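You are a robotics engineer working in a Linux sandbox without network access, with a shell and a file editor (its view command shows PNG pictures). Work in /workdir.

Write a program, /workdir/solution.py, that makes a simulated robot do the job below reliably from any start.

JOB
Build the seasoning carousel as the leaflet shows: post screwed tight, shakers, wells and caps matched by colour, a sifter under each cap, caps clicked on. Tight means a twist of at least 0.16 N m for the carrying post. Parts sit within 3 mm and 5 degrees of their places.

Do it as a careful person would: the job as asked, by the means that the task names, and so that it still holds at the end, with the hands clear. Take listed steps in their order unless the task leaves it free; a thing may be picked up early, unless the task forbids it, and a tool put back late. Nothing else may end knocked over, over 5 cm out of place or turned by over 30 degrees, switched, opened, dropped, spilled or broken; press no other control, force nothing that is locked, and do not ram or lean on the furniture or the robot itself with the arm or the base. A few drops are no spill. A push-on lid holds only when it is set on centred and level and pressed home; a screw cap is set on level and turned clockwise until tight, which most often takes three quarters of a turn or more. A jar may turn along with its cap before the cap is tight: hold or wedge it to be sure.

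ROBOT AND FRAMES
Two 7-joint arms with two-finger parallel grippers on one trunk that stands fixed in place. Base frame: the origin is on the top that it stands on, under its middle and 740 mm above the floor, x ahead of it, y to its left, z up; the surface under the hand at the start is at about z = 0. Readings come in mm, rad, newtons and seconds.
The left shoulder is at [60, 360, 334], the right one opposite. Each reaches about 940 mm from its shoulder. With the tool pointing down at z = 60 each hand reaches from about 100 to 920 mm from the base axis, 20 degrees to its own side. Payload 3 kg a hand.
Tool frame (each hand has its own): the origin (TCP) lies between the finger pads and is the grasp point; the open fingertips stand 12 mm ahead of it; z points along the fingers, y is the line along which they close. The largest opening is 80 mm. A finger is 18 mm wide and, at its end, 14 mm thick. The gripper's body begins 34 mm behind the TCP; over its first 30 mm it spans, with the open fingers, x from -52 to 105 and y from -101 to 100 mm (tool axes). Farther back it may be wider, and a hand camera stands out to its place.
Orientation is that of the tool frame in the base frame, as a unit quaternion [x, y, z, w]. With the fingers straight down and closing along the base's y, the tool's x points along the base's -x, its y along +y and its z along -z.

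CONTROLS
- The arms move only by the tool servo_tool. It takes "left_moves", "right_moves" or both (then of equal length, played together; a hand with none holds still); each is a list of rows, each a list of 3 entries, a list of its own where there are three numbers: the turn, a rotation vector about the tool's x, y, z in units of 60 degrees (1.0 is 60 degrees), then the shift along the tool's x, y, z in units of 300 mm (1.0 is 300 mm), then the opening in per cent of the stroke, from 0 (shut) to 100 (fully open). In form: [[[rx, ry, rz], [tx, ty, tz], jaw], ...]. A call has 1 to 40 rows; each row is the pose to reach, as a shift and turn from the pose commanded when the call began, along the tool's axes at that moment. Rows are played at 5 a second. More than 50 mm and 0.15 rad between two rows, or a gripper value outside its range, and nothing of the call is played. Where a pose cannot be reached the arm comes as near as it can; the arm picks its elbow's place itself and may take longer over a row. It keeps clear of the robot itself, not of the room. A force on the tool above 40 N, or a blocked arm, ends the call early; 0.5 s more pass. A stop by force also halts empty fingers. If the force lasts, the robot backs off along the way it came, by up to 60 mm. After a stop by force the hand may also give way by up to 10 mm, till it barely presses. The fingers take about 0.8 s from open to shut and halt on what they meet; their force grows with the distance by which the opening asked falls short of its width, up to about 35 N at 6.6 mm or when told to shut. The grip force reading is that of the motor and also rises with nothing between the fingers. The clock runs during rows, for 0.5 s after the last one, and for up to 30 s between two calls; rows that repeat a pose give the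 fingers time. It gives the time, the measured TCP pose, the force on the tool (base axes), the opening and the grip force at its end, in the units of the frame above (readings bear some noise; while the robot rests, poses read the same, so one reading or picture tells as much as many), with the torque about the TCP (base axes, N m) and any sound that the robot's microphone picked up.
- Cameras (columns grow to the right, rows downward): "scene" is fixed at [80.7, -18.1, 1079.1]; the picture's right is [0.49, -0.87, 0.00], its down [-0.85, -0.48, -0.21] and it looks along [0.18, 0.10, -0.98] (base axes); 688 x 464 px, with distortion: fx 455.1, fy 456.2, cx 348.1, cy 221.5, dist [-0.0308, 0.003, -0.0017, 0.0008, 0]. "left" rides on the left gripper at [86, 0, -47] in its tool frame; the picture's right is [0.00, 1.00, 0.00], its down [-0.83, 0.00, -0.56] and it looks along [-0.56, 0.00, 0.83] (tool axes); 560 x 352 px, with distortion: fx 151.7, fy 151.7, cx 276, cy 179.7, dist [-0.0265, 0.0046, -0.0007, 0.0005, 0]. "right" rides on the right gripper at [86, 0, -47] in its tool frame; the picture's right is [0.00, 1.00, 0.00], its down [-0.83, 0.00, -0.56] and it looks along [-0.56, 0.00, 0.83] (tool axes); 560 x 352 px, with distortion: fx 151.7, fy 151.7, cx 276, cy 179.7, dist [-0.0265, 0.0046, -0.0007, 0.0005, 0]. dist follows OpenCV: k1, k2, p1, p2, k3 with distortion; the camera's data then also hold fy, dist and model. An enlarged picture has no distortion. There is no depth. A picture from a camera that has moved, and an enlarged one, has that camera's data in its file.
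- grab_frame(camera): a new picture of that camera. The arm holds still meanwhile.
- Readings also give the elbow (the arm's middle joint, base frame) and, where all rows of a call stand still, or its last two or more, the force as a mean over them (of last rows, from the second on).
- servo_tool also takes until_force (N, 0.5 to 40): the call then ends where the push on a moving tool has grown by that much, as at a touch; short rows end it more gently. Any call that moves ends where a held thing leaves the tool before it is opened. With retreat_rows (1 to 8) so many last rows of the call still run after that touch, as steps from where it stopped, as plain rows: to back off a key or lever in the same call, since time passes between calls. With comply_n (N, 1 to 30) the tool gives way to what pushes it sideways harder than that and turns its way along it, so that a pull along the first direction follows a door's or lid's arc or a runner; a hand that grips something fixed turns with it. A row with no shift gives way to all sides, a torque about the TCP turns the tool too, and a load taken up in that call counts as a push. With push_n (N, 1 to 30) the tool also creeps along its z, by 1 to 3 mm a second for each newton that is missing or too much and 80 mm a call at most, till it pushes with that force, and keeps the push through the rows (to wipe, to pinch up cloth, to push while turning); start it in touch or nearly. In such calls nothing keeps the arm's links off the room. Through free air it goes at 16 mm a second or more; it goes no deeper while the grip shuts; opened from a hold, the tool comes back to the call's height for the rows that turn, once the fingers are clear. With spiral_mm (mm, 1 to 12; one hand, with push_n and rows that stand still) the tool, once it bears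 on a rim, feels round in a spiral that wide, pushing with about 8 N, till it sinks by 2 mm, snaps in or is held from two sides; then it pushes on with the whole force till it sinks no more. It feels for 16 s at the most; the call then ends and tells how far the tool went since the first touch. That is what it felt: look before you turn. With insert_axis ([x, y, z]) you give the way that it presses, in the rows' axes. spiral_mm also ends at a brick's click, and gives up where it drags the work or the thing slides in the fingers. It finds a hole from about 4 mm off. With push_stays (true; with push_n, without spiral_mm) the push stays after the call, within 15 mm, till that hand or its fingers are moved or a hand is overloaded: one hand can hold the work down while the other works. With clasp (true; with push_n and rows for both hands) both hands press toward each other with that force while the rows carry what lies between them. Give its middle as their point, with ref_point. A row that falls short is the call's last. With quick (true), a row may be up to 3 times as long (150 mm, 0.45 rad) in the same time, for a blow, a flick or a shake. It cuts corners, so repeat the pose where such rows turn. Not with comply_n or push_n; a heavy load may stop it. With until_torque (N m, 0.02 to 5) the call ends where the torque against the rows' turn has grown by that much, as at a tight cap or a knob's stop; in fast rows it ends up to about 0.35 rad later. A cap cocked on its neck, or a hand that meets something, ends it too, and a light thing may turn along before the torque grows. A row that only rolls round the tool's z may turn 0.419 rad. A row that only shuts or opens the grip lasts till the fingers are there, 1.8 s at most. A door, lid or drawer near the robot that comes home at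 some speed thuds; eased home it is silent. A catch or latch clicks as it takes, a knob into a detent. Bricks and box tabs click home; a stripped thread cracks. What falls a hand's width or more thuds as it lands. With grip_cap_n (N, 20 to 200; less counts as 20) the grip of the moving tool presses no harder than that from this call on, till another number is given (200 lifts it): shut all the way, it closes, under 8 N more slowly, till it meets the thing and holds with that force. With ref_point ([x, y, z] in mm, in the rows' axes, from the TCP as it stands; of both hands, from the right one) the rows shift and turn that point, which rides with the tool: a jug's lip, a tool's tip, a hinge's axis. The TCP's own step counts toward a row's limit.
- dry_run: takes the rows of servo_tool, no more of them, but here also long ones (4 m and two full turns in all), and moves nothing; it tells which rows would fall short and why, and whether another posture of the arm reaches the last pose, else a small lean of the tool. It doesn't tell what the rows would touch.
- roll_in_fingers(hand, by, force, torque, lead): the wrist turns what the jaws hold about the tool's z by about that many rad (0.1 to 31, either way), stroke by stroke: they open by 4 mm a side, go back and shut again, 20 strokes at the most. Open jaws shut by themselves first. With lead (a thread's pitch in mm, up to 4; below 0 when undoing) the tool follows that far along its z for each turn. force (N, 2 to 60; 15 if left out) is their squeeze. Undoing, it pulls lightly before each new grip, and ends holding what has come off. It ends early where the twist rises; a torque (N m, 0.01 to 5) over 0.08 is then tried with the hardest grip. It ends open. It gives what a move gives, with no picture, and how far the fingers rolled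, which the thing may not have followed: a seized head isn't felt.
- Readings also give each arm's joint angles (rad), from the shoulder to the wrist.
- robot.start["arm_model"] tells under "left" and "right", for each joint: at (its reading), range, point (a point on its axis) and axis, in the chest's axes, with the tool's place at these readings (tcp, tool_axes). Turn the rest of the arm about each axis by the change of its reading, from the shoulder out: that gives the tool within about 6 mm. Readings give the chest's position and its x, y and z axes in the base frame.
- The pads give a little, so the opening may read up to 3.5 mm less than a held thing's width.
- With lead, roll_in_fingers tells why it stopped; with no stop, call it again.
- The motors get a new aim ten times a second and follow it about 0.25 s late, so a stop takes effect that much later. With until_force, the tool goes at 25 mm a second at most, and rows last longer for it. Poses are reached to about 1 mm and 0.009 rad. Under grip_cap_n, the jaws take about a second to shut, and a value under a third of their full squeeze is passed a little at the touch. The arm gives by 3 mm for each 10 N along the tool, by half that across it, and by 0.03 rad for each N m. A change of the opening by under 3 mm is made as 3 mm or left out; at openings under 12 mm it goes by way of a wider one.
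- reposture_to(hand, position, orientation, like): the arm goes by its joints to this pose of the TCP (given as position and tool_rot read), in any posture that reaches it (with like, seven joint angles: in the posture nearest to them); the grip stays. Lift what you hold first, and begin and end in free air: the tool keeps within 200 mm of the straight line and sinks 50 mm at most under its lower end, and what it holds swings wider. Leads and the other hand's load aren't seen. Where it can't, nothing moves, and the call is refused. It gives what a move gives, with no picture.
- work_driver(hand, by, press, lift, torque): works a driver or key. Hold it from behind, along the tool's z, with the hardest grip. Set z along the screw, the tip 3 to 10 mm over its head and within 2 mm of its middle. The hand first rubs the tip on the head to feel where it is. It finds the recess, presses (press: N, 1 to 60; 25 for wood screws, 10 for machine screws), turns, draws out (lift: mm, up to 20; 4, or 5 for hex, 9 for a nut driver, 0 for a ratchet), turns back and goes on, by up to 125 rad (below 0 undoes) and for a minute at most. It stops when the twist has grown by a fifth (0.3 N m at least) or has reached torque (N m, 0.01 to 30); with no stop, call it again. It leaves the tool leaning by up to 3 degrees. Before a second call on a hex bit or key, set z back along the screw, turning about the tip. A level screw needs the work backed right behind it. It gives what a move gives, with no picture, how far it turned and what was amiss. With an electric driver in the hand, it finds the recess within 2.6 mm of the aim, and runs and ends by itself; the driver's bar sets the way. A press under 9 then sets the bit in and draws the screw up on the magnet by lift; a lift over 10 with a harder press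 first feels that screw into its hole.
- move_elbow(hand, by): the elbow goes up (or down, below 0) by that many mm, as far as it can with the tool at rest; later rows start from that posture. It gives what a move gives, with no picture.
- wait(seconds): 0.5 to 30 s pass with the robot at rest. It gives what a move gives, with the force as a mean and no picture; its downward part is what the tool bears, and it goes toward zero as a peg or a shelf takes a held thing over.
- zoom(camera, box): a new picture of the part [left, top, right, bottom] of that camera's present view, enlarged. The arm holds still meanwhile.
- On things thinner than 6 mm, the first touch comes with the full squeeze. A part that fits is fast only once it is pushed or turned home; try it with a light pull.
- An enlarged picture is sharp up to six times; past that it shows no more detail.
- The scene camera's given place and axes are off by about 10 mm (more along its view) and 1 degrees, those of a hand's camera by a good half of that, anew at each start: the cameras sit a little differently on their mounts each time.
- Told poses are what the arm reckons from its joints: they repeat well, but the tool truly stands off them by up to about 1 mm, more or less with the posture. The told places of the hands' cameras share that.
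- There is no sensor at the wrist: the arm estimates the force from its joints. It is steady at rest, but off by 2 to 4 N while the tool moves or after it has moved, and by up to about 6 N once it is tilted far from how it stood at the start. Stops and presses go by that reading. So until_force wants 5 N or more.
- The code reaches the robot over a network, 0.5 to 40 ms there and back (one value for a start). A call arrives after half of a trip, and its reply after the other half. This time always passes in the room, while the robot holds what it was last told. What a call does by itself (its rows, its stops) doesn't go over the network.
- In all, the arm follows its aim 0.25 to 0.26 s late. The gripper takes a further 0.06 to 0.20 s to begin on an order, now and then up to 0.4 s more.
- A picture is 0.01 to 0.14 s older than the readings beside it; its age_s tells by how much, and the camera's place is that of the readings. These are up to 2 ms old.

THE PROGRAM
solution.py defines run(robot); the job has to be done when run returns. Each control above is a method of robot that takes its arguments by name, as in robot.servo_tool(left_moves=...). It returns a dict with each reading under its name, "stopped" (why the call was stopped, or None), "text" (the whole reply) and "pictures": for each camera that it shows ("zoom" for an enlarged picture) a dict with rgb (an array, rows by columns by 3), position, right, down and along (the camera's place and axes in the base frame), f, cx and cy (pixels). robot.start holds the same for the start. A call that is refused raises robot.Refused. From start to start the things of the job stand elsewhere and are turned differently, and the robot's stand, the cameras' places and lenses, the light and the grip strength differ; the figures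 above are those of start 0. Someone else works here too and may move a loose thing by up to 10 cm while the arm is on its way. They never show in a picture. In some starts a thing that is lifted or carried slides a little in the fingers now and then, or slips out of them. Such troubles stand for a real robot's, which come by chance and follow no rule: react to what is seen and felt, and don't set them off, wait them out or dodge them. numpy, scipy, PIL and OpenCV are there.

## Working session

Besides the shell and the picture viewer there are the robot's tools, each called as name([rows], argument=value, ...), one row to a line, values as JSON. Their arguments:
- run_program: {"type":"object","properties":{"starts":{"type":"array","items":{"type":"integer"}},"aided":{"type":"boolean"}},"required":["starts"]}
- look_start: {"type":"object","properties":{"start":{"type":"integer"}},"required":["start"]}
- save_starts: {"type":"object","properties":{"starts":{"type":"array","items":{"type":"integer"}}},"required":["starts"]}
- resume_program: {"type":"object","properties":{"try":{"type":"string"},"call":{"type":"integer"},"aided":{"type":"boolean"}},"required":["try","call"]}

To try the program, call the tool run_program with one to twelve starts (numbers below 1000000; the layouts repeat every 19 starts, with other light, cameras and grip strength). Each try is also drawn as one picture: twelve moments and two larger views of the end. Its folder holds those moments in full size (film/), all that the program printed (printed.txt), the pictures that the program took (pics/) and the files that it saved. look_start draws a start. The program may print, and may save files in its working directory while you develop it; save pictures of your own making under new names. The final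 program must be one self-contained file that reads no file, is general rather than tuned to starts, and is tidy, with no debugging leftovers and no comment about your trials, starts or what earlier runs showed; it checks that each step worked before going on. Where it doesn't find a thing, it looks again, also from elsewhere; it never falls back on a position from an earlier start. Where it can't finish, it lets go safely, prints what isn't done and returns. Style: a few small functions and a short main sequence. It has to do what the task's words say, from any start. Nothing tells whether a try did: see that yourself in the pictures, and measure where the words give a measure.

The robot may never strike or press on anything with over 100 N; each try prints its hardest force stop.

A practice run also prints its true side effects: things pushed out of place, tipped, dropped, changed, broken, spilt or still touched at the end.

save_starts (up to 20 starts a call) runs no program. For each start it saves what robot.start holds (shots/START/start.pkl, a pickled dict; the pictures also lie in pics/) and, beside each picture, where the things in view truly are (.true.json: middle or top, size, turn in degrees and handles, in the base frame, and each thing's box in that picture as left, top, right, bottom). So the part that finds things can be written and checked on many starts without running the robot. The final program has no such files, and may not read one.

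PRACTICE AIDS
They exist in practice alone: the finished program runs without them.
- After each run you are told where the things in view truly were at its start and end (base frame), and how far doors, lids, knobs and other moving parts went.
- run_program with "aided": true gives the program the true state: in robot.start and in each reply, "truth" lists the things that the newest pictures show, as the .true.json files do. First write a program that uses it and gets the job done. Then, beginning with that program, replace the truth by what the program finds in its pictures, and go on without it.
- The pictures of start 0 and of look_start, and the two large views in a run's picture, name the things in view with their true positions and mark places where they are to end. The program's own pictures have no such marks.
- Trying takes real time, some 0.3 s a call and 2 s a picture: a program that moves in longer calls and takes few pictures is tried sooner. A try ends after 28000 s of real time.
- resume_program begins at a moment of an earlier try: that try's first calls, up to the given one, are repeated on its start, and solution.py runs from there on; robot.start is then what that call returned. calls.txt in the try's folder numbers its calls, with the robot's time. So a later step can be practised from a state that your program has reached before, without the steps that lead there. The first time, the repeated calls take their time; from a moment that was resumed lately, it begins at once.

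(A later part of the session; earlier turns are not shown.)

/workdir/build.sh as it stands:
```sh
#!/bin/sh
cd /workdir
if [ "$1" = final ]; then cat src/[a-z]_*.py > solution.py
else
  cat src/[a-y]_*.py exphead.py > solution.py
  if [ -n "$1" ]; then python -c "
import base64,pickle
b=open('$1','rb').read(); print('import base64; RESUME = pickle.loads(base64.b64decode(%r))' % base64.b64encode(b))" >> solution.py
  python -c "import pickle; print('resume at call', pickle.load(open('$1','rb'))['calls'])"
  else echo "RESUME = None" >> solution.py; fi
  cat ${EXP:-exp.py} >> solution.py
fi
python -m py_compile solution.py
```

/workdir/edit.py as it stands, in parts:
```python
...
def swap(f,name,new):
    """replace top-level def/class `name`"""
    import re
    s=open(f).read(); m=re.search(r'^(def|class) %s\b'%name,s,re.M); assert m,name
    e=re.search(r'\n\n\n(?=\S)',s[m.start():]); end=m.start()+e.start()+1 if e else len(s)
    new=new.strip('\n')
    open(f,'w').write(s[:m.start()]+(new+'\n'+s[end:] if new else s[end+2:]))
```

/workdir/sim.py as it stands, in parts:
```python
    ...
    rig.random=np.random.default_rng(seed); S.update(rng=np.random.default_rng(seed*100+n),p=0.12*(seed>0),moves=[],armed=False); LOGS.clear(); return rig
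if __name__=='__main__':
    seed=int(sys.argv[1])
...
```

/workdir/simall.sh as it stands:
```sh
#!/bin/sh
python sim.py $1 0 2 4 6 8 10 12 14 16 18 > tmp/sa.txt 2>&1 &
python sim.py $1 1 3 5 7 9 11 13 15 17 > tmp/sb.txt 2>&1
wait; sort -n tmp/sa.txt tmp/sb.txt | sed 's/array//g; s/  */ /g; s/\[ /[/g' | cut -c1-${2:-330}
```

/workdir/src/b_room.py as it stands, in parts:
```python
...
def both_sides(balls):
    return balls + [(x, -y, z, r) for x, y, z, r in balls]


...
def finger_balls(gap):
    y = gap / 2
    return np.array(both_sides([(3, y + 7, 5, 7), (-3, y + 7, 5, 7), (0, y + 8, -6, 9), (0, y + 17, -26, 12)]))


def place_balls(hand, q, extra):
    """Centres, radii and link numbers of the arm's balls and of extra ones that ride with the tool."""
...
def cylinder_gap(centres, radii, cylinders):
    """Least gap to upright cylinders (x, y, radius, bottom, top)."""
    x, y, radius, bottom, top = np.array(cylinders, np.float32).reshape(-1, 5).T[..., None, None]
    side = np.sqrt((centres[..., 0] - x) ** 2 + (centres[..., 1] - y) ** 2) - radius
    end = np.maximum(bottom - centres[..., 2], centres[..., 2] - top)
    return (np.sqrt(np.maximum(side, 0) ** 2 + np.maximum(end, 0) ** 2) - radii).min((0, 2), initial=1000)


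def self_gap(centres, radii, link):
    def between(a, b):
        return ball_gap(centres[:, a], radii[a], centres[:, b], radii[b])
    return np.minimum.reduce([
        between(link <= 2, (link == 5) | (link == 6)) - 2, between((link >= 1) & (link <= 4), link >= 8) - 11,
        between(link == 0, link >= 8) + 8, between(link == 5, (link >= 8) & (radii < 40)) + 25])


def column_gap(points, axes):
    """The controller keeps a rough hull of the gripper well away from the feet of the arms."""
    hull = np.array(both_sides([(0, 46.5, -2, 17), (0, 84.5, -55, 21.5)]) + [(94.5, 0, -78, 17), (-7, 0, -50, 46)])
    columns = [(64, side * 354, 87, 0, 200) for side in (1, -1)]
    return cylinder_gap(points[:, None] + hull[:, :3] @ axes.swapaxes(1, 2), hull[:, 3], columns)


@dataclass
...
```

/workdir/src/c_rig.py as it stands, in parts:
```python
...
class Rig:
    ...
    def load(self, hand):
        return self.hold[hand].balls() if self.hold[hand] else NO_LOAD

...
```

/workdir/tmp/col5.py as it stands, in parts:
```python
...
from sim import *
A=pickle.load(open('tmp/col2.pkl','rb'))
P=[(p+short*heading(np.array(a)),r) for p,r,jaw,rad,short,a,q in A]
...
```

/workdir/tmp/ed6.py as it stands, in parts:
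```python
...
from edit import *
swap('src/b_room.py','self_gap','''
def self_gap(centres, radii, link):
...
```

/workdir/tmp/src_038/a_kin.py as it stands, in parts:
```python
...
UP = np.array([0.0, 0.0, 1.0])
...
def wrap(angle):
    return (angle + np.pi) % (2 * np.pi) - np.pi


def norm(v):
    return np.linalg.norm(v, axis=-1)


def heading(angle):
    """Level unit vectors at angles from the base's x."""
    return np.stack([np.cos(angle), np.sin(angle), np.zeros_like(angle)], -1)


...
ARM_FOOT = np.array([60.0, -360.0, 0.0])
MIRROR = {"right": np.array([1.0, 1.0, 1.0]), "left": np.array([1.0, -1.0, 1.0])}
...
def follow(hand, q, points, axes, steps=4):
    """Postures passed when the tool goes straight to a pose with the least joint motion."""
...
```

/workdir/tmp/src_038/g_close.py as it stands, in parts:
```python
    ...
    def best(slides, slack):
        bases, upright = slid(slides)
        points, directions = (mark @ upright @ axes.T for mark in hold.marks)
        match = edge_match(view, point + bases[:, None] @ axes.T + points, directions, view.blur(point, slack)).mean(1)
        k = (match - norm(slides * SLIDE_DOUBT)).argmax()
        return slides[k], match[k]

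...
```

View /workdir/runs/046_start147/film.png

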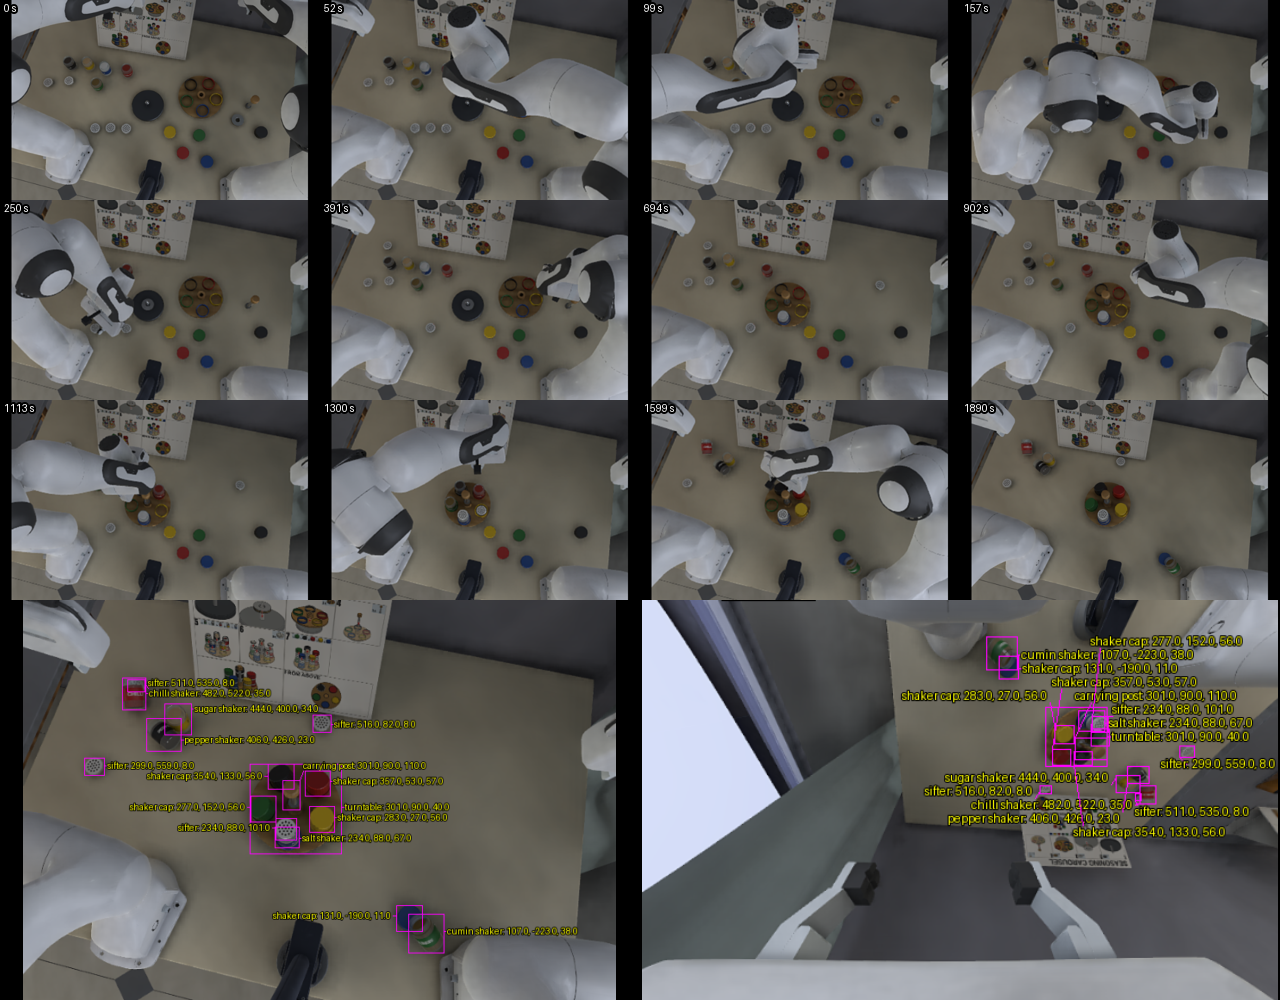

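```bash
cd /workdir; cat runs/046_start147/log.txt | cut -c1-200 | head; sed -n '1,3p;994,999p' runs/046_start147/calls.txt; sed -n '994,999p' runs/045_start147/calls.txt; ls runs/046_start147 runs/046_start147/film; ./lg.sh 045_start147 200 all | awk '$1>=354 && $1<=400'
```

```text
1 1.7 s reposture_to
2 3.5 s reposture_to
3 4.9 s reposture_to
994 1652.7 s servo_tool
995 1654.4 s servo_tool
996 1655.9 s servo_tool
997 1657.0 s servo_tool
998 1659.2 s reposture_to
999 1661.4 s reposture_to
994 1637.6 s servo_tool
995 1639.3 s servo_tool
996 1640.6 s servo_tool
997 1642.6 s reposture_to
998 1644.7 s reposture_to
runs/046_start147:
calls.txt
film
film.png
log.txt
ov
printed.txt
probe.pkl
solution.py

runs/046_start147/film:
00_0s.png
01_52s.png
02_99s.png
03_157s.png
04_250s.png
05_391s.png
06_694s.png
07_902s.png
08_1113s.png
09_1300s.png
10_1599s.png
11_1890s.png
354 loc blue shaker [233.1 86.9 33.3] d [0. -0.4 0.3] q 0.52 #49
354 STEP 4 shaker yellow
355 PLAN yellow shaker [422. 395. 0.] -> [280. 24. 33.] left -15 cost 1.2 1.1s
360 loc yellow shaker [423.3 396.2 0.3] d [1.3 1.2 0.3] q 0.59 #50
363 loc yellow shaker [423.4 396.7 0.3] d [0. 0.5 0.3] q 0.54 #51
367 ref yellow shaker 223 #52
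369 !! fit_part the yellow shaker is not held
```

```bash
cd /workdir && cat > tmp/col6.py <<'E'
import sys; sys.path[:0]=['.','tmp']
from sim import *
import re, collections
D=[]; why=collections.Counter(); rads=np.linspace(200,83,40); M=MIRROR['left']
for hand,side,q,a,z,jaw,axes,text in pickle.load(open('runs/046_start147/probe.pkl','rb')):
    m=re.search(r'\(row (\d+): ([^;]*); short by ([\d.]+) mm and ([\d.]+) rad',text); why[m and m.group(2)]+=1
    if not m or 'body' not in m.group(2) or int(m.group(1))==1 or float(m[3])>8: continue
    p=ARM_FOOT*MIRROR[side]+(rads[int(m[1])-1]+float(m[3]))*heading(np.array(a))+z*UP
    qq=follow(hand,q[None],p[None],axes[None],8)[0,-1]
    sg=self_gap(*place_balls(hand,qq[None],finger_balls(jaw)))[0]
    if side=='left': p,axes=p*M,M[:,None]*axes*M
    D.append((p,axes,jaw,hand==side,sg,float(m[3]),float(m[4])))
for p,r,jaw,rad,short,a,q in pickle.load(open('tmp/col2.pkl','rb')): D.append((p+short*heading(np.array(a)),r,jaw,False,99,short,0))
p,r,jaw,own,sg,short,srad=(np.array(x) for x in zip(*D))
az=np.degrees(np.arctan2(p[:,1]-ARM_FOOT[1],p[:,0]-ARM_FOOT[0])); lean=np.degrees(np.arcsin(r[:,2,0])).round()
def report(e):
    print('all',len(e),np.percentile(e,[0,2,10,50,90,98,100]).round(1))
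    for l in sorted(set(lean)):
        print('lean %3d'%l,' | '.join('%4d: %3d %s'%(lo,m.sum(),np.percentile(e[m],[10,50,90]).round().astype(int)) for lo in (-90,-45,0,45) for m in [(lean==l)&(az>=lo)&(az<lo+45+50*(lo==45))] if m.any()))
if __name__=='__main__':
    print(why); report(column_gap(p,r)); print(np.percentile(short,[0,10,50,90,100]),np.percentile(srad,[50,90,100]))
E
python tmp/col6.py
```

```text
Counter({"the arm would meet the robot's body": 909, 'the arm would meet the other arm': 21, 'joint 4 at its end (1 is at the shoulder)': 17, 'joint 3 at its end (1 is at the shoulder)': 17, 'joint 2, 4 at its end (1 is at the shoulder)': 14, 'the arm is stretched': 2})
all 1241 [-16.   -3.8   5.9  12.   17.2  18.8  47.1]
lean -15    0:  46 [10 12 13] |   45:  37 [ 9 11 12]
lean   0  -90:   2 [10 11 11] |  -45:   9 [10 11 13] |    0:  19 [10 12 13] |   45:  23 [10 12 19]
lean  15  -45:  10 [ 9 11 14] |    0:  37 [ 9 12 14] |   45:  50 [ 8 12 14]
lean  30  -90:  12 [10 12 13] |  -45:  29 [ 9 13 14] |    0:  76 [11 14 22] |   45:  59 [ 8 13 14]
lean  45  -90:  28 [-1 14 16] |  -45:  79 [ 3 15 18] |    0: 122 [ 0 15 18] |   45:  82 [-3 15 17]
lean  52  -90:  42 [ 5 12 18] |  -45:  61 [ 9 12 18] |    0: 125 [ 9 12 18] |   45:  84 [ 8 11 17]
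lean  57  -90:  47 [ 4 11 13] |  -45:  85 [ 7 11 13] |    0:  63 [ 5 12 13] |   45:  14 [-1 10 12]
[3. 3. 5. 6. 6.] [0. 0. 0.]
```

```bash
cd /workdir && cat > tmp/col7.py <<'E'
exec(open('tmp/col6.py').read().split("if __name__")[0])
rel=np.degrees(wrap(np.arctan2(r[:,0,1],-r[:,1,1])-np.radians(az)+np.pi))
d=norm(p[:,:2]-[64,-354])
for l in (30,45,52,57):
    for lo,hi in ((10,25),(25,35),(35,50),(50,75),(75,115)):
        m=(lean==l)&(p[:,2]>=lo)&(p[:,2]<hi)
        print(l,lo,' | '.join('%d-%d: %s'%(a,b,np.percentile(d[k],[10,50,90]).round().astype(int)) for a,b in ((0,8),(8,16),(16,26),(26,50)) for k in [m&(abs(rel)>=a)&(abs(rel)<b)] if k.any()))
def gap(v,nb):
    cx,cy,top=v[:3]; side=v[3:3+4*nb[0]].reshape(-1,4); mid=v[3+4*nb[0]:].reshape(-1,3)
    hull=np.r_[side,side*[1,-1,1,1],np.c_[mid[:,0],0*mid[:,0],mid[:,1:]]]
    c=p[:,None]+hull[:,:3]@r.swapaxes(1,2)
    return (np.hypot(np.hypot(c[...,0]-cx,c[...,1]-cy),np.maximum(c[...,2]-top,0))-hull[:,3]).min(1)
for side,mid in [([(0,46,-2,116),(0,84,-55,120)],[(94,-78,116),(-7,-50,145)]),([(0,46,-2,116),(0,84,-55,120)],[(94,-78,116),(-7,-50,145),(60,-70,125)]),([(0,46,-2,116),(0,84,-55,120),(0,40,-55,120)],[(94,-78,116),(-7,-50,145),(60,-70,125)])]:
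    nb=len(side),len(mid); v0=np.r_[64,-354,130,np.ravel(side),np.ravel(mid)]; best=None
    for seed in range(12):
        R=np.random.default_rng(seed)
        s=least_squares(lambda v:np.r_[gap(v,nb),.03*(v-v0)],v0+R.normal(0,8,len(v0))*(seed>0),loss='soft_l1',f_scale=1.5)
        if best is None or s.cost<best.cost: best=s
    print(best.x.round(0),best.cost); e=gap(best.x,nb); print(np.percentile(e,[0,2,10,50,90,98,100]).round(1))
report(e)
E
python tmp/col7.py
```

```text
30 10 0-8: [157 159 160] | 8-16: [158 159 160] | 16-26: [157 158 158] | 26-50: [143 148 155]
30 25 0-8: [157 158 159] | 8-16: [158 159 160] | 16-26: [157 158 160] | 26-50: [148 153 155]
30 35 0-8: [157 158 159] | 8-16: [158 158 159] | 16-26: [157 157 158] | 26-50: [147 152 154]
30 50 0-8: [156 157 158] | 8-16: [152 163 169] | 16-26: [145 155 157] | 26-50: [130 149 154]
30 75 0-8: [147 147 159] | 8-16: [156 166 166] | 16-26: [134 162 172] | 26-50: [136 147 155]
45 10 0-8: [130 131 132] | 8-16: [131 132 133] | 16-26: [132 133 134] | 26-50: [129 131 132]
45 25 0-8: [130 130 131] | 8-16: [130 132 133] | 16-26: [132 132 133] | 26-50: [131 132 136]
45 35 0-8: [130 131 132] | 8-16: [131 132 133] | 16-26: [131 132 133] | 26-50: [132 134 141]
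45 50 0-8: [108 111 120] | 8-16: [111 116 121] | 16-26: [122 124 126] | 26-50: [129 132 144]
45 75 0-8: [106 108 112] | 8-16: [113 115 118] | 16-26: [118 121 125]
52 10 0-8: [117 118 119] | 8-16: [119 120 121] | 16-26: [120 121 121] | 26-50: [120 121 122]
52 25 0-8: [117 118 119] | 8-16: [119 119 120] | 16-26: [120 121 122] | 26-50: [123 126 139]
52 35 0-8: [115 118 119] | 8-16: [116 119 120] | 16-26: [120 123 128] | 26-50: [128 131 134]
52 50 0-8: [106 109 114] | 8-16: [111 113 115] | 16-26: [117 120 126] | 26-50: [125 131 140]
52 75 0-8: [105 109 112] | 8-16: [110 115 119] | 16-26: [117 121 125] | 26-50: [127 136 143]
57 10 0-8: [108 110 110] | 8-16: [109 111 111] | 16-26: [110 111 112] | 26-50: [114 115 118]
57 25 0-8: [108 109 110] | 8-16: [109 111 114] | 16-26: [114 122 125] | 26-50: [118 132 137]
57 35 0-8: [106 109 112] | 8-16: [110 113 118] | 16-26: [118 120 124] | 26-50: [130 133 139]
57 50 0-8: [105 108 111] | 8-16: [109 114 115] | 16-26: [115 121 127] | 26-50: [142 142 142]
57 75 0-8: [106 111 112] | 8-16: [109 114 118] | 16-26: [116 118 125] | 26-50: [128 134 140]
[  66. -354.  127.    0.   44.   -8.  118.   -1.   85.  -60.  119.   85.  -71.  121.   -5.  -52.  145.] 2566.0877703918704
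[-19.9 -11.3  -2.9   0.1   1.9   4.5  34.4]
[  66. -354.  127.    0.   44.   -8.  118.   -1.   85.  -59.  119.   85.  -71.  121.   -5.  -52.  145.   58.  -76.  123.] 2566.1197516953657
[-19.9 -11.3  -2.9   0.1   1.9   4.5  34.4]
[  66. -354.  127.    0.   45.   -7.  118.   -1.   84.  -60.  120.   -2.   37.  -61.  124.   89.  -75.  120.   -5.  -52.  145.   85.  -69.  120.] 2551.5501202088885
[-20.  -11.6  -2.8   0.1   1.9   4.7  34.2]
all 1241 [-20.  -11.6  -2.8   0.1   1.9   4.7  34.2]
lean -15    0:  46 [-2  0  1] |   45:  37 [-2  0  1]
lean   0  -90:   2 [ 2  6 10] |  -45:   9 [-4  0  1] |    0:  19 [-3 -1  1] |   45:  23 [-1  0  6]
lean  15  -45:  10 [-1  0  1] |    0:  37 [-2  0  1] |   45:  50 [-2  1  2]
lean  30  -90:  12 [-2  0  1] |  -45:  29 [-2  0  3] |    0:  76 [-2  0 18] |   45:  59 [-3  0  2]
lean  45  -90:  28 [-3  0  3] |  -45:  79 [-3  0  3] |    0: 122 [-6  0  2] |   45:  82 [-4  0  3]
lean  52  -90:  42 [-5  0  2] |  -45:  61 [-2  0  2] |    0: 125 [-2  0  2] |   45:  84 [-2  0  2]
lean  57  -90:  47 [-6  0  2] |  -45:  85 [-4  0  1] |    0:  63 [-6  0  2] |   45:  14 [-12   0   1]
```

```bash
cd /workdir && cat > tmp/col8.py <<'E'
exec(open('tmp/col6.py').read().split("if __name__")[0])
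def gap(v):
    cx,cy,top,thin,y1,z1,r1,y2,z2,r2,xc,zc,rc,xd,zd,rd=v
    hull=np.array(both_sides([(0,y1,z1,r1),(0,y2,z2,r2)])+[(xc,0,zc,rc),(xd,0,zd,rd)])
    c=p[:,None]+hull[:,:3]@r.swapaxes(1,2); side=np.hypot(c[...,0]-cx,c[...,1]-cy)
    return (np.minimum(np.hypot(side,np.maximum(c[...,2]-top,0)),side+thin)-hull[:,3]).min(1)
v0=np.array([66,-354,127,15,44,-8,118,85,-60,119,85,-71,121,-5,-52,145.]); best=None
for seed in range(10):
    R=np.random.default_rng(seed); s=least_squares(lambda v:np.r_[gap(v),.03*(v-v0)],v0+R.normal(0,5,len(v0))*(seed>0),loss='soft_l1',f_scale=1.5)
    if best is None or s.cost<best.cost: best=s
print(best.x.round(0),best.cost); e=gap(best.x); report(e)
for k in np.argsort(-e)[:40:2]: print('e %.0f lean %d az %.0f z %.0f own %d self %.0f'%(e[k],lean[k],az[k],p[k,2],own[k],sg[k]))
E
python tmp/col8.py
```

```text
[  66. -354.  127.   27.   45.   -7.  118.   83.  -56.  120.   85.  -71.  121.   -5.  -52.  145.] 2570.33530902853
all 1241 [-20.  -11.3  -2.9   0.1   1.9   4.5  34.4]
lean -15    0:  46 [-2  0  1] |   45:  37 [-2  0  1]
lean   0  -90:   2 [ 2  6 10] |  -45:   9 [-4  0  1] |    0:  19 [-3 -1  1] |   45:  23 [-1  0  7]
lean  15  -45:  10 [-1  0  1] |    0:  37 [-1  0  1] |   45:  50 [-2  1  2]
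lean  30  -90:  12 [-3 -1  1] |  -45:  29 [-2 -1  3] |    0:  76 [-2  0 18] |   45:  59 [-3 -1  2]
lean  45  -90:  28 [-3  0  3] |  -45:  79 [-3  0  3] |    0: 122 [-6  0  2] |   45:  82 [-4  0  3]
lean  52  -90:  42 [-5  0  2] |  -45:  61 [-2  1  2] |    0: 125 [-2  0  2] |   45:  84 [-1  0  2]
lean  57  -90:  47 [-6  0  2] |  -45:  85 [-4  0  1] |    0:  63 [-6  0  2] |   45:  14 [-12   0   1]
e 34 lean 30 az 12 z 107 own 1 self 13
e 30 lean 30 az 43 z 86 own 1 self 34
e 27 lean 30 az 37 z 105 own 1 self 34
e 25 lean 30 az 38 z 95 own 1 self 34
e 22 lean 52 az 66 z 19 own 0 self 53
e 20 lean 0 az 96 z 22 own 0 self 99
e 17 lean 30 az 27 z 69 own 1 self 13
e 16 lean 30 az 42 z 72 own 1 self 32
e 13 lean 45 az 4 z 100 own 1 self 11
e 11 lean 30 az -4 z 79 own 1 self 31
e 9 lean 45 az 5 z 103 own 1 self 10
e 8 lean 0 az 45 z 32 own 0 self 99
e 5 lean 45 az 62 z 42 own 1 self 37
e 4 lean 15 az 99 z 43 own 0 self 99
e 4 lean 45 az 70 z 42 own 1 self 36
e 4 lean 30 az 36 z 26 own 1 self 28
e 4 lean 45 az -25 z 84 own 1 self 14
e 4 lean 45 az -57 z 42 own 1 self 25
e 4 lean 45 az -34 z 42 own 1 self 28
e 4 lean 45 az 67 z 49 own 0 self 99
```

```bash
cd /workdir && python - <<'E'
from edit import *
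swap('src/b_room.py','column_gap','''
def column_gap(points, axes):
    """The controller keeps a rough hull of the gripper well away from the middle lines of the arms' feet."""
    hull = np.array(both_sides([(0, 45, -7, 107), (0, 83, -56, 109)]) + [(85, 0, -71, 110), (-5, 0, -52, 134)])
    lines = [(66, side * 354, 0, 0, 127) for side in (1, -1)]
    return cylinder_gap(points[:, None] + hull[:, :3] @ axes.swapaxes(1, 2), hull[:, 3], lines)
''')
E
python tmp/col6.py | sed -n 2,9p; (./simall.sh 0 > tmp/o1.txt 2>&1 &) ; sleep 560
```

```text
all 1241 [-9.7 -0.8  8.  10.8 13.2 16.2 45.8]
lean -15    0:  46 [10 11 13] |   45:  37 [ 9 11 13]
lean   0  -90:   2 [13 17 21] |  -45:   9 [ 7 11 12] |    0:  19 [ 7 11 13] |   45:  23 [10 12 18]
lean  15  -45:  10 [10 12 12] |    0:  37 [10 12 13] |   45:  50 [10 13 14]
lean  30  -90:  12 [ 8 10 12] |  -45:  29 [ 9 10 14] |    0:  76 [ 9 11 29] |   45:  59 [ 8 11 13]
lean  45  -90:  28 [ 8 11 14] |  -45:  79 [ 8 11 14] |    0: 122 [ 6 11 14] |   45:  82 [ 6 11 15]
lean  52  -90:  42 [ 5 11 13] |  -45:  61 [ 8 11 12] |    0: 125 [ 8 11 13] |   45:  84 [ 9 11 13]
lean  57  -90:  47 [ 4 10 12] |  -45:  85 [ 6 10 12] |    0:  63 [ 4 11 12] |   45:  14 [-1 10 11]
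```

```bash
cd /workdir && for i in $(seq 110); do pgrep -f sim.py >/dev/null || break; sleep 5; done; cut -c1-260 tmp/o1.txt
```

```text
0 ok 375 calls 76s cap3.2 sif3.9 sif7.1 | aside sifter [188 260]>[220 28]; aside sifter [113 244]>[320 -192]; aside sifter [164 458]>[340 -12]
1 ok 364 calls 63s sif2.9 cap6.8 cap7.1 | aside yellow cap [181 -323]>[440 152]; aside sifter [299 -87]>[480 252]; aside green cap [114 -462]>[340 -8]
2 ok 341 calls 67s bea2.7 cap3.5 cap4.1 | aside red shaker [411 -161]>[300 140]; aside yellow cap [135 -230]>[420 260]; aside sifter [108 212]>[340 0]
3 ok 358 calls 76s bea2.5 cap2.5 sif4.2 | aside sifter [211 341]>[320 -184]; aside sifter [166 266]>[420 -224]; aside sifter [188 463]>[360 -4]
4 ok 354 calls 87s sif3.6 sha3.6 sif6.5 | aside red shaker [353 311]>[320 -196]; aside sifter [156 217]>[240 -136]; aside sifter [107 475]>[340 -16]
5 ok 351 calls 73s cap3.2 sha4.5 sif11.4 | aside yellow cap [164 159]>[360 -224]; aside sifter [160 231]>[180 -24]; aside sifter [127 449]>[340 -4]
6 ok 363 calls 80s bea2.6 cap7.1 sif11.1 | aside red shaker [349 148]>[420 332]; aside sifter [110 54]>[220 -128]; aside sifter [170 321]>[400 -128]; aside blue cap [109 -243]>[440 -108]
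7 ok 363 calls 96s cap3.3 sif3.5 sif7.9 | aside yellow cap [165 203]>[320 -200]; aside sifter [163 283]>[400 -280]; aside sifter [148 535]>[340 0]
8 ok 340 calls 89s cap2.7 sif3.2 sif6.9 | aside sifter [144 261]>[320 -200]; aside sifter [215 530]>[340 0]
9 ok 334 calls 89s sif3.4 cap3.4 cap3.7 | aside yellow cap [217 -331]>[280 -592]; aside sifter [168 -181]>[180 -92]
10 ok 389 calls 85s sif6.9 sif7.1 sif11.2 | aside red shaker [302 322]>[240 -20]; aside sifter [160 296]>[340 -180]; aside sifter [181 379]>[340 0]; aside sifter [141 451]>[340 0]
11 ok 392 calls 68s sha2.4 bea2.5 sif11.4 | aside red shaker [309 305]>[280 -72]; aside red cap [306 307]>[320 -172]; aside sifter [186 263]>[300 8]; aside sifter [117 459]>[340 -12]
12 ok 350 calls 78s bea2.5 cap3.0 sif3.8 | aside sifter [220 309]>[340 -204]; aside sifter [145 248]>[360 -304]; aside sifter [131 511]>[320 -4]
13 ok 372 calls 84s sif6.0 sif6.6 cap6.7 | aside red shaker [297 -98]>[260 -16]; aside red cap [199 -340]>[260 -596]; aside yellow cap [144 -261]>[520 -556]; aside sifter [96 -49]>[300 -16]; aside sifter [108 36]>[300 4]
14 ok 339 calls 63s sif2.3 bea2.6 sif11.9 | aside sifter [151 283]>[500 532]; aside sifter [179 153]>[500 -268]
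15 ok 338 calls 65s sif3.6 cap7.4 sif10.9 | aside sifter [173 317]>[320 92]; aside blue cap [108 -478]>[340 92]
16 ok 372 calls 87s sif2.1 sif2.2 bea2.6 | aside yellow cap [182 154]>[280 -132]; aside sifter [229 303]>[260 -12]; aside sifter [141 225]>[500 -192]; aside sifter [166 464]>[340 -12]
17 ok 345 calls 66s bea2.7 cap6.2 cap7.5 | aside sifter [183 -51]>[320 100]; aside sifter [101 59]>[340 80]; aside blue cap [143 -443]>[360 80]; aside red cap [189 -317]>[360 80]
18 ok 411 calls 86s sif3.2 sif3.4 sif7.2 | aside red shaker [330 309]>[320 -212]; aside yellow cap [182 164]>[520 -232]; aside sifter [161 245]>[400 -292]; aside sifter [187 523]>[420 628]; aside sifter [140 447]>[340 -12]
```

```bash
cd /workdir && ./build.sh
```

```text
(no output)
```

run_program(starts=[166,162,158,157,163,167])

```text
start 166: the program ran to its end; ended at 1205 s after 740 calls; force stops 0; side effects: none; picture: runs/047_start166/film.png
truly, at the start (base frame, mm): thrust bearing middle [323.0, -300.0, 5.0], turned -92.0 degrees; turntable middle [392.0, -127.0, 15.0], turned -74.0 degrees; salt shaker middle [418.0, 314.0, 34.0], turned -125.0 degrees; sifter middle [181.0, 154.0, 8.0], turned -63.0 degrees; sugar shaker middle [423.0, 397.0, 34.0], turned -129.0 degrees; sifter middle [169.0, 220.0, 8.0], turned -90.0 degrees; chilli shaker middle [430.0, 216.0, 34.0], turned -68.0 degrees; sifter middle [153.0, 283.0, 8.0], turned -89.0 degrees; pepper shaker middle [407.0, 480.0, 34.0], turned -103.0 degrees; sifter middle [332.0, 465.0, 8.0], turned -94.0 degrees; cumin shaker middle [336.0, 326.0, 34.0], turned -96.0 degrees; sifter middle [303.0, 556.0, 8.0], turned -90.0 degrees; carrying post middle [395.0, -336.0, 54.0], turned -93.0 degrees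; shaker cap middle [122.0, -200.0, 11.0], turned -96.0 degrees; shaker cap middle [207.0, -29.0, 11.0], turned -88.0 degrees; shaker cap middle [135.0, -99.0, 11.0], turned -73.0 degrees
truly, at the end (base frame, mm): turntable middle [300.0, 91.0, 40.0], turned -54.0 degrees; salt shaker middle [245.0, 52.0, 67.0], turned 174.0 degrees; sugar shaker middle [321.0, 27.0, 67.0], turned -138.0 degrees; chilli shaker middle [368.0, 90.0, 67.0], turned -84.0 degrees; pepper shaker middle [322.0, 155.0, 67.0], turned -96.0 degrees; cumin shaker middle [247.0, 130.0, 67.0], turned 99.0 degrees; carrying post middle [300.0, 91.0, 110.0], turned -24.0 degrees; shaker cap middle [245.0, 52.0, 101.0], turned 122.0 degrees; shaker cap middle [321.0, 27.0, 101.0], turned -66.0 degrees; shaker cap middle [368.0, 90.0, 101.0], turned -81.0 degrees; shaker cap middle [322.0, 155.0, 101.0], turned -85.0 degrees; shaker cap middle [247.0, 130.0, 101.0], turned -68.0 degrees
done

start 162: the program ran to its end; ended at 1361 s after 836 calls; force stops 0; side effects: none; picture: runs/047_start162/film.png
truly, at the start (base frame, mm): thrust bearing middle [338.0, -195.0, 5.0], turned -98.0 degrees; turntable middle [437.0, -29.0, 15.0], turned -92.0 degrees; salt shaker middle [312.0, 465.0, 34.0], turned -102.0 degrees; sifter middle [163.0, 297.0, 8.0], turned -98.0 degrees; sugar shaker middle [434.0, 655.0, 34.0], turned -126.0 degrees; sifter middle [183.0, 379.0, 8.0], turned -87.0 degrees; chilli shaker middle [303.0, 324.0, 34.0], turned -96.0 degrees; sifter middle [143.0, 452.0, 8.0], turned -101.0 degrees; pepper shaker middle [313.0, 589.0, 34.0], turned -112.0 degrees; sifter middle [125.0, 535.0, 8.0], turned -61.0 degrees; cumin shaker middle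 [307.0, 395.0, 34.0], turned -105.0 degrees; sifter middle [216.0, 613.0, 8.0], turned -81.0 degrees; carrying post middle [511.0, -185.0, 54.0], turned -111.0 degrees; shaker cap middle [224.0, -178.0, 11.0], turned -80.0 degrees; shaker cap middle [196.0, -256.0, 11.0], turned -69.0 degrees; leaflet middle [564.0, 358.0, 133.0], turned -103.0 degrees
truly, at the end (base frame, mm): turntable middle [300.0, 190.0, 40.0], turned -60.0 degrees; salt shaker middle [242.0, 157.0, 67.0], turned 111.0 degrees; sugar shaker middle [314.0, 125.0, 67.0], turned -176.0 degrees; chilli shaker middle [368.0, 181.0, 67.0], turned -124.0 degrees; pepper shaker middle [328.0, 250.0, 67.0], turned -95.0 degrees; cumin shaker middle [252.0, 235.0, 67.0], turned 120.0 degrees; carrying post middle [300.0, 190.0, 110.0], turned -171.0 degrees; shaker cap middle [242.0, 157.0, 101.0], turned 56.0 degrees; shaker cap middle [314.0, 125.0, 101.0], turned -123.0 degrees; shaker cap middle [368.0, 181.0, 101.0], turned -178.0 degrees; shaker cap middle [328.0, 250.0, 101.0], turned -129.0 degrees; shaker cap middle [252.0, 235.0, 101.0], turned -84.0 degrees
done

start 158: the program ran to its end; ended at 1313 s after 813 calls; force stops 0; side effects: none; picture: runs/047_start158/film.png
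truly, at the start (base frame, mm): thrust bearing middle [302.0, -376.0, 5.0], turned -103.0 degrees; turntable middle [396.0, -184.0, 15.0], turned -76.0 degrees; salt shaker middle [398.0, 229.0, 34.0], turned -113.0 degrees; sifter middle [112.0, 55.0, 8.0], turned -109.0 degrees; sugar shaker middle [373.0, 473.0, 34.0], turned -98.0 degrees; sifter middle [181.0, 203.0, 8.0], turned -109.0 degrees; chilli shaker middle [350.0, 149.0, 34.0], turned -87.0 degrees; sifter middle [173.0, 321.0, 8.0], turned -109.0 degrees; pepper shaker middle [320.0, 352.0, 34.0], turned -87.0 degrees; sifter middle [291.0, 420.0, 8.0], turned -72.0 degrees; cumin shaker middle [302.0, 282.0, 34.0], turned -77.0 degrees; sifter middle [267.0, 487.0, 8.0], turned -70.0 degrees; carrying post middle [535.0, -348.0, 54.0], turned -65.0 degrees; shaker cap middle [110.0, -243.0, 11.0], turned -58.0 degrees; shaker cap middle [138.0, -65.0, 11.0], turned -92.0 degrees; shaker cap middle [125.0, -136.0, 11.0], turned -94.0 degrees
truly, at the end (base frame, mm): turntable middle [300.0, 38.0, 40.0], turned -101.0 degrees; salt shaker middle [235.0, 53.0, 67.0], turned -106.0 degrees; sugar shaker middle [268.0, -20.0, 67.0], turned 155.0 degrees; chilli shaker middle [345.0, -11.0, 67.0], turned -29.0 degrees; pepper shaker middle [361.0, 67.0, 67.0], turned -53.0 degrees; cumin shaker middle [293.0, 105.0, 67.0], turned 20.0 degrees; carrying post middle [300.0, 39.0, 110.0], turned -2.0 degrees; shaker cap middle [235.0, 53.0, 101.0], turned -139.0 degrees; shaker cap middle [268.0, -20.0, 101.0], turned -92.0 degrees; shaker cap middle [345.0, -11.0, 101.0], turned -86.0 degrees; shaker cap middle [361.0, 67.0, 101.0], turned -133.0 degrees; shaker cap middle [293.0, 105.0, 101.0],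 turned -136.0 degrees
done

start 157: the program ran to its end; ended at 1568 s after 926 calls; force stops 0; side effects: none; picture: runs/047_start157/film.png
truly, at the start (base frame, mm): thrust bearing middle [327.0, -239.0, 5.0], turned -108.0 degrees; turntable middle [380.0, -25.0, 15.0], turned -70.0 degrees; salt shaker middle [396.0, 498.0, 34.0], turned -93.0 degrees; sifter middle [162.0, 233.0, 8.0], turned -92.0 degrees; sugar shaker middle [386.0, 609.0, 34.0], turned -86.0 degrees; sifter middle [290.0, 360.0, 8.0], turned -117.0 degrees; chilli shaker middle [380.0, 318.0, 34.0], turned -87.0 degrees; sifter middle [128.0, 448.0, 8.0], turned -80.0 degrees; pepper shaker middle [314.0, 528.0, 34.0], turned -100.0 degrees; sifter middle [235.0, 469.0, 8.0], turned -56.0 degrees; cumin shaker middle [428.0, 403.0, 34.0], turned -96.0 degrees; sifter middle [264.0, 636.0, 8.0], turned -102.0 degrees; carrying post middle [493.0, -201.0, 54.0], turned -92.0 degrees; shaker cap middle [110.0, -140.0, 11.0], turned -83.0 degrees; shaker cap middle [165.0, 160.0, 11.0], turned -76.0 degrees; shaker cap middle [216.0, 58.0, 11.0], turned -88.0 degrees
truly, at the end (base frame, mm): turntable middle [300.0, 189.0, 40.0], turned -52.0 degrees; salt shaker middle [247.0, 147.0, 67.0], turned -156.0 degrees; sugar shaker middle [323.0, 126.0, 67.0], turned -129.0 degrees; sifter middle [248.0, 147.0, 101.0], turned -105.0 degrees; chilli shaker middle [366.0, 190.0, 67.0], turned -118.0 degrees; pepper shaker middle [319.0, 253.0, 67.0], turned -105.0 degrees; cumin shaker middle [246.0, 227.0, 67.0], turned 124.0 degrees; sifter middle [246.0, 227.0, 101.0], turned 55.0 degrees; carrying post middle [300.0, 189.0, 110.0], turned -76.0 degrees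; shaker cap middle [247.0, 147.0, 101.0], turned -169.0 degrees; shaker cap middle [323.0, 126.0, 101.0], turned -69.0 degrees; shaker cap middle [366.0, 190.0, 101.0], turned -107.0 degrees; shaker cap middle [319.0, 253.0, 101.0], turned -110.0 degrees; shaker cap middle [246.0, 227.0, 101.0], turned 4.0 degrees
done

start 163: the program ran to its end; ended at 1299 s after 789 calls; force stops 0; side effects: none; picture: runs/047_start163/film.png
truly, at the start (base frame, mm): thrust bearing middle [333.0, -211.0, 5.0], turned -78.0 degrees; turntable middle [452.0, -29.0, 15.0], turned -69.0 degrees; salt shaker middle [395.0, 385.0, 34.0], turned -89.0 degrees; sifter middle [186.0, 263.0, 8.0], turned -80.0 degrees; sugar shaker middle [291.0, 618.0, 34.0], turned -78.0 degrees; sifter middle [244.0, 376.0, 8.0], turned -79.0 degrees; chilli shaker middle [309.0, 305.0, 34.0], turned -97.0 degrees; sifter middle [117.0, 459.0, 8.0], turned -99.0 degrees; pepper shaker middle [340.0, 537.0, 34.0], turned -103.0 degrees; sifter middle [154.0, 566.0, 8.0], turned -110.0 degrees; cumin shaker middle [332.0, 426.0, 34.0], turned -86.0 degrees; sifter middle [167.0, 637.0, 8.0], turned -89.0 degrees; carrying post middle [411.0, -228.0, 54.0], turned -102.0 degrees; shaker cap middle [140.0, -175.0, 11.0], turned -104.0 degrees; shaker cap middle [126.0, 174.0, 11.0], turned -94.0 degrees; shaker cap middle [220.0, 36.0, 11.0], turned -53.0 degrees
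truly, at the end (base frame, mm): turntable middle [301.0, 189.0, 40.0], turned -23.0 degrees; salt shaker middle [275.0, 127.0, 67.0], turned -158.0 degrees; sugar shaker middle [352.0, 146.0, 67.0], turned -121.0 degrees; chilli shaker middle [359.0, 223.0, 67.0], turned -81.0 degrees; pepper shaker middle [287.0, 255.0, 67.0], turned -146.0 degrees; cumin shaker middle [235.0, 195.0, 67.0], turned -138.0 degrees; carrying post middle [301.0, 189.0, 110.0], turned 53.0 degrees; shaker cap middle [275.0, 127.0, 101.0], turned -163.0 degrees; shaker cap middle [352.0, 146.0, 101.0], turned -102.0 degrees; shaker cap middle [359.0, 223.0, 101.0], turned -39.0 degrees; shaker cap middle [287.0, 255.0, 101.0], turned -73.0 degrees; shaker cap middle [235.0, 195.0, 101.0], turned 46.0 degrees
done

start 167: the program ran to its end; ended at 1237 s after 727 calls; force stops 0; side effects: none; picture: runs/047_start167/film.png
truly, at the start (base frame, mm): thrust bearing middle [304.0, -514.0, 5.0], turned -74.0 degrees; turntable middle [399.0, -336.0, 15.0], turned -78.0 degrees; salt shaker middle [410.0, 156.0, 34.0], turned -79.0 degrees; sifter middle [136.0, -85.0, 8.0], turned -99.0 degrees; sugar shaker middle [336.0, 369.0, 34.0], turned -84.0 degrees; sifter middle [117.0, 75.0, 8.0], turned -79.0 degrees; chilli shaker middle [394.0, 28.0, 34.0], turned -75.0 degrees; sifter middle [342.0, 153.0, 8.0], turned -102.0 degrees; pepper shaker middle [329.0, 226.0, 34.0], turned -64.0 degrees; sifter middle [145.0, 234.0, 8.0], turned -120.0 degrees; cumin shaker middle [313.0, 61.0, 34.0], turned -76.0 degrees; sifter middle [175.0, 317.0, 8.0], turned -99.0 degrees; carrying post middle [397.0, -534.0, 54.0], turned -81.0 degrees; shaker cap middle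 [165.0, -227.0, 11.0], turned -111.0 degrees; shaker cap middle [236.0, -315.0, 11.0], turned -91.0 degrees; shaker cap middle [237.0, -434.0, 11.0], turned -104.0 degrees
truly, at the end (base frame, mm): thrust bearing middle [298.0, -111.0, 21.0], turned -44.0 degrees; turntable middle [298.0, -110.0, 40.0], turned 4.0 degrees; salt shaker middle [303.0, -178.0, 67.0], turned -133.0 degrees; sugar shaker middle [364.0, -127.0, 67.0], turned -63.0 degrees; chilli shaker middle [334.0, -54.0, 67.0], turned -114.0 degrees; sifter middle [363.0, -127.0, 101.0], turned -52.0 degrees; pepper shaker middle [254.0, -58.0, 67.0], turned 121.0 degrees; cumin shaker middle [235.0, -134.0, 67.0], turned -110.0 degrees; carrying post middle [298.0, -111.0, 110.0], turned -27.0 degrees; shaker cap middle [303.0, -178.0, 101.0], turned -19.0 degrees; shaker cap middle [364.0, -127.0, 101.0], turned 126.0 degrees; shaker cap middle [334.0, -54.0, 101.0], turned -64.0 degrees; shaker cap middle [254.0, -58.0, 101.0], turned 21.0 degrees; shaker cap middle [235.0, -134.0, 101.0], turned 98.0 degrees
done
```

```bash
cd /workdir; ./lg.sh 047 150 - | grep -v " short "; for f in runs/047*/log.txt; do awk -v f=$(basename $(dirname $f)) '/PLAN/{on=0} /PLAN .* 57 cost/{on=1; print "== " f, $0; next} on && /hold|lower|loc|!!/{last=$0; if (prev=="lower" || $3=="!!") print "     ", $0; prev=$3}' $f; done | sed 's/  */ /g' | cut -c1-130
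```

```text
== 047_start157
86 STEP 0 bearing
112 !! locate bearing [327.76 -238.47 0.] q 0.05 #2
113 !! fit_part the bearing is not where it was
147 reposture_to left [394.4 -107.6 171.7] F [-1.5 1.7 -1.8] w 0.0 heard: thud | stopped (left hand): the held thing left the tool; the commanded pose is 
147 !! fit_part the left arm stopped on its way: stopped (left hand): the held thing left the tool; the commanded pose is now the measured one
194 SEARCH bearing [433. -58. 24.] 0.91 [323. -47. 23.] 0.27 [274. 627. 18.] 0.25 9s
216 STRAY bearing [435.6 -56.6 23.6] tilt 4 score 0.83 #6 43s
216 TURN bearing left w52 lean 45 tilt -4 -> lean 41 tilt 0 [380. -224. 0.] cost 2.8 3s
258 STRAY bearing [381. -226.6 3.] tilt 1 score 0.86 #8 25s
258 STANDS bearing [381. -226.6 -0.] False
340 STEP 2 post
362 lower [0.5 0.3 4.3] w 31.9
406 STEP 4 shaker yellow
492 STEP 7 shaker green
524 hold green shaker [0. 0. 0. 0.] at [246.1 231.8 33.1] q 0.33 #68
589 STEP 10 sifter red
613 lower [1.9 0.1 -1.2] w 39.4
621 STEP 11 sifter black
622 PLAN sifter [125. 449. 0.] -> [321. 252. 93.] left 52 cost 42.3 0.5s
622 PLAN sifter [125. 449. 0.] -> [320. -4. 0.] left 57 cost 11.3 1.0s
661 reposture_to left [374.3 31. 129.8] F [-3.5 -1.5 -3.4] w 0.0 heard: thud | stopped (left hand): the held thing left the tool; the commanded pose is no
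661 !! fit_part the left arm stopped on its way: stopped (left hand): the held thing left the tool; the commanded pose is now the measured one
696 STRAY sifter [412.2 -7.8 7.9] tilt 1 score 0.82 #99 26s
696 STANDS sifter [412.4 -7.7 0.] False
725 STEP 12 sifter green
744 REFUSED reposture_to was refused: it found no way there; nothing moved
792 STEP 14 cap yellow
816 hold yellow cap [-0.3 0. -3. 1.] at [306.7 109. 188.2] q 0.80 #124
858 STEP 16 cap black
883 lower [0.8 0. 4.4] w 48.6
884 servo_tool left {'push_n': 8, 'spiral_mm': 3, } [318.9 254.1 114.5] F [-3.1 2.8 5.8] w 48.6 the left tool went since the first touch: [-0.5, -0.5, -1.
888 STEP 17 cap green
921 DONE
== 047_start158
207 STEP 2 post
233 lower [-0.2 -0.3 4.7] w 31.4
307 STEP 5 shaker red
460 STEP 10 sifter red
461 PLAN sifter [172. 322. 0.] -> [347. -8. 93.] left 52 cost 43.4 1.2s
461 PLAN sifter [172. 322. 0.] -> [400. -132. 0.] right 57 cost 11.2 2.3s
514 STEP 11 sifter black
524 !! locate sifter [290.9 419.91 0.] q 0.06 #93
525 !! fit_part the sifter is not where it was
708 STEP 15 cap red
741 STEP 16 cap black
766 lower [0.4 0.7 10.5] w 48.8
767 servo_tool right {'push_n': 8, 'spiral_mm': 3, } [362.7 67.6 110.] F [-1.9 -2.2 1.8] w 48.8 the right tool went since the first touch: [-0.3, -1.7, -1
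776 STEP 17 cap green
809 DONE
== 047_start162
132 STEP 1 turntable
133 BLOCK sifter ['red shaker'] 8s
156 PLAN sifter [162. 296. 0.] -> [340. -184. 0.] right 57 cost 11.3 1.6s
209 STEP 2 post
229 lower [-0.6 -0.2 11.1] w 31.8
233 hold post [1.1 0. -6.5 -1.] at [300.1 189.9 55.5] q 0.72 #29
370 STEP 7 shaker green
596 STEP 12 sifter green
766 STEP 17 cap green
788 REFUSED reposture_to was refused: it found no way there; nothing moved
789 REFUSED reposture_to was refused: it found no way there; nothing moved
789 !! fit_part no clear way for the right arm
833 DONE
== 047_start163
213 STEP 2 post
233 lower [-0.3 -0.1 10.] w 31.9
237 hold post [0. 0. -4.5 0.] at [299.8 190.2 55.7] q 0.79 #29
240 STEP 3 shaker blue
255 !! locate blue shaker [394.86 384.8 0.] q 0.05 #32
256 !! fit_part the blue shaker is not where it was
492 STEP 10 sifter red
493 PLAN sifter [116. 460. 0.] -> [358. 223. 93.] left 52 cost 37.1 0.5s
493 PLAN sifter [116. 460. 0.] -> [320. -8. 0.] left 57 cost 11.3 1.2s
747 STEP 17 cap green
783 DONE
== 047_start166
132 STEP 1 turntable
133 PLAN sifter [151. 283. 0.] -> [500. 536. 0.] left 57 cost 11.8 2.2s
347 STEP 6 shaker black
379 STEP 7 shaker green
414 STEP 8 sifter blue
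478 STEP 10 sifter red
508 STEP 11 sifter black
570 STEP 13 cap blue
599 lower [-0.5 -0. 11.8] w 48.6
600 servo_tool left {'push_n': 8, 'spiral_mm': 3, } [242.3 50.7 110.8] F [0.8 1.2 2.8] w 48.6 the left tool went since the first touch: [-2.2, 1.5, -11.7]
668 STEP 16 cap black
706 STEP 17 cap green
737 DONE
== 047_start167
131 STEP 1 turntable
183 lower [0.4 -0. 22.6] w 33.8
186 servo_tool right {'push_n': 8, 'spiral_mm': 3, } [297.4 -111.2 47.5] F [-1.4 -0.4 -1.3] w 33.8 the right tool went since the first touch: [-1.7, -0.6,
256 STEP 4 shaker yellow
470 STEP 11 sifter black
501 STEP 12 sifter green
502 PLAN sifter [172. 317. 0.] -> [233. -131. 93.] right 52 cost 42.1 0.9s
502 PLAN sifter [172. 317. 0.] -> [340. 96. 0.] left 57 cost 11.0 1.7s
560 STEP 13 cap blue
593 STEP 14 cap yellow
689 STEP 17 cap green
716 lower [-0.2 0.1 16.] w 48.8
717 servo_tool right {'push_n': 8, 'spiral_mm': 3, } [233.1 -136.2 111.] F [0.2 1.3 6.9] w 48.8 the right tool went since the first touch: [1.5, -5.7, -0.
723 DONE
== 047_start157 622 1099 PLAN sifter [125. 449. 0.] -> [320. -4. 0.] left 57 cost 11.3 1.0s
 648 1137 loc sifter [319.7 -4.6 0.2] d [-0.4 0.3 0.2] q 0.91 #95
== 047_start158 461 786 PLAN sifter [172. 322. 0.] -> [ 400. -132. 0.] right 57 cost 11.2 2.3s
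 488 828 loc sifter [ 401.3 -131.2 0.1] d [0.9 0.6 0.1] q 0.91 #84
== 047_start162 156 244 PLAN sifter [162. 296. 0.] -> [ 340. -184. 0.] right 57 cost 11.3 1.6s
 183 283 loc sifter [ 340.4 -184.1 0.1] d [ 0.3 -0.3 0.1] q 0.88 #17
== 047_start163 493 861 PLAN sifter [116. 460. 0.] -> [320. -8. 0.] left 57 cost 11.3 1.2s
 522 906 loc sifter [321. -8.2 0.2] d [ 0.6 -0.3 0.2] q 0.89 #86
== 047_start166 133 195 PLAN sifter [151. 283. 0.] -> [500. 536. 0.] left 57 cost 11.8 2.2s
 161 238 loc sifter [499.8 536.1 0.1] d [-1. 0.4 0.1] q 0.90 #12
== 047_start167 502 877 PLAN sifter [172. 317. 0.] -> [340. 96. 0.] left 57 cost 11.0 1.7s
 531 920 loc sifter [339.5 95.8 0.1] d [-0.4 0. 0.1] q 0.82 #94
```

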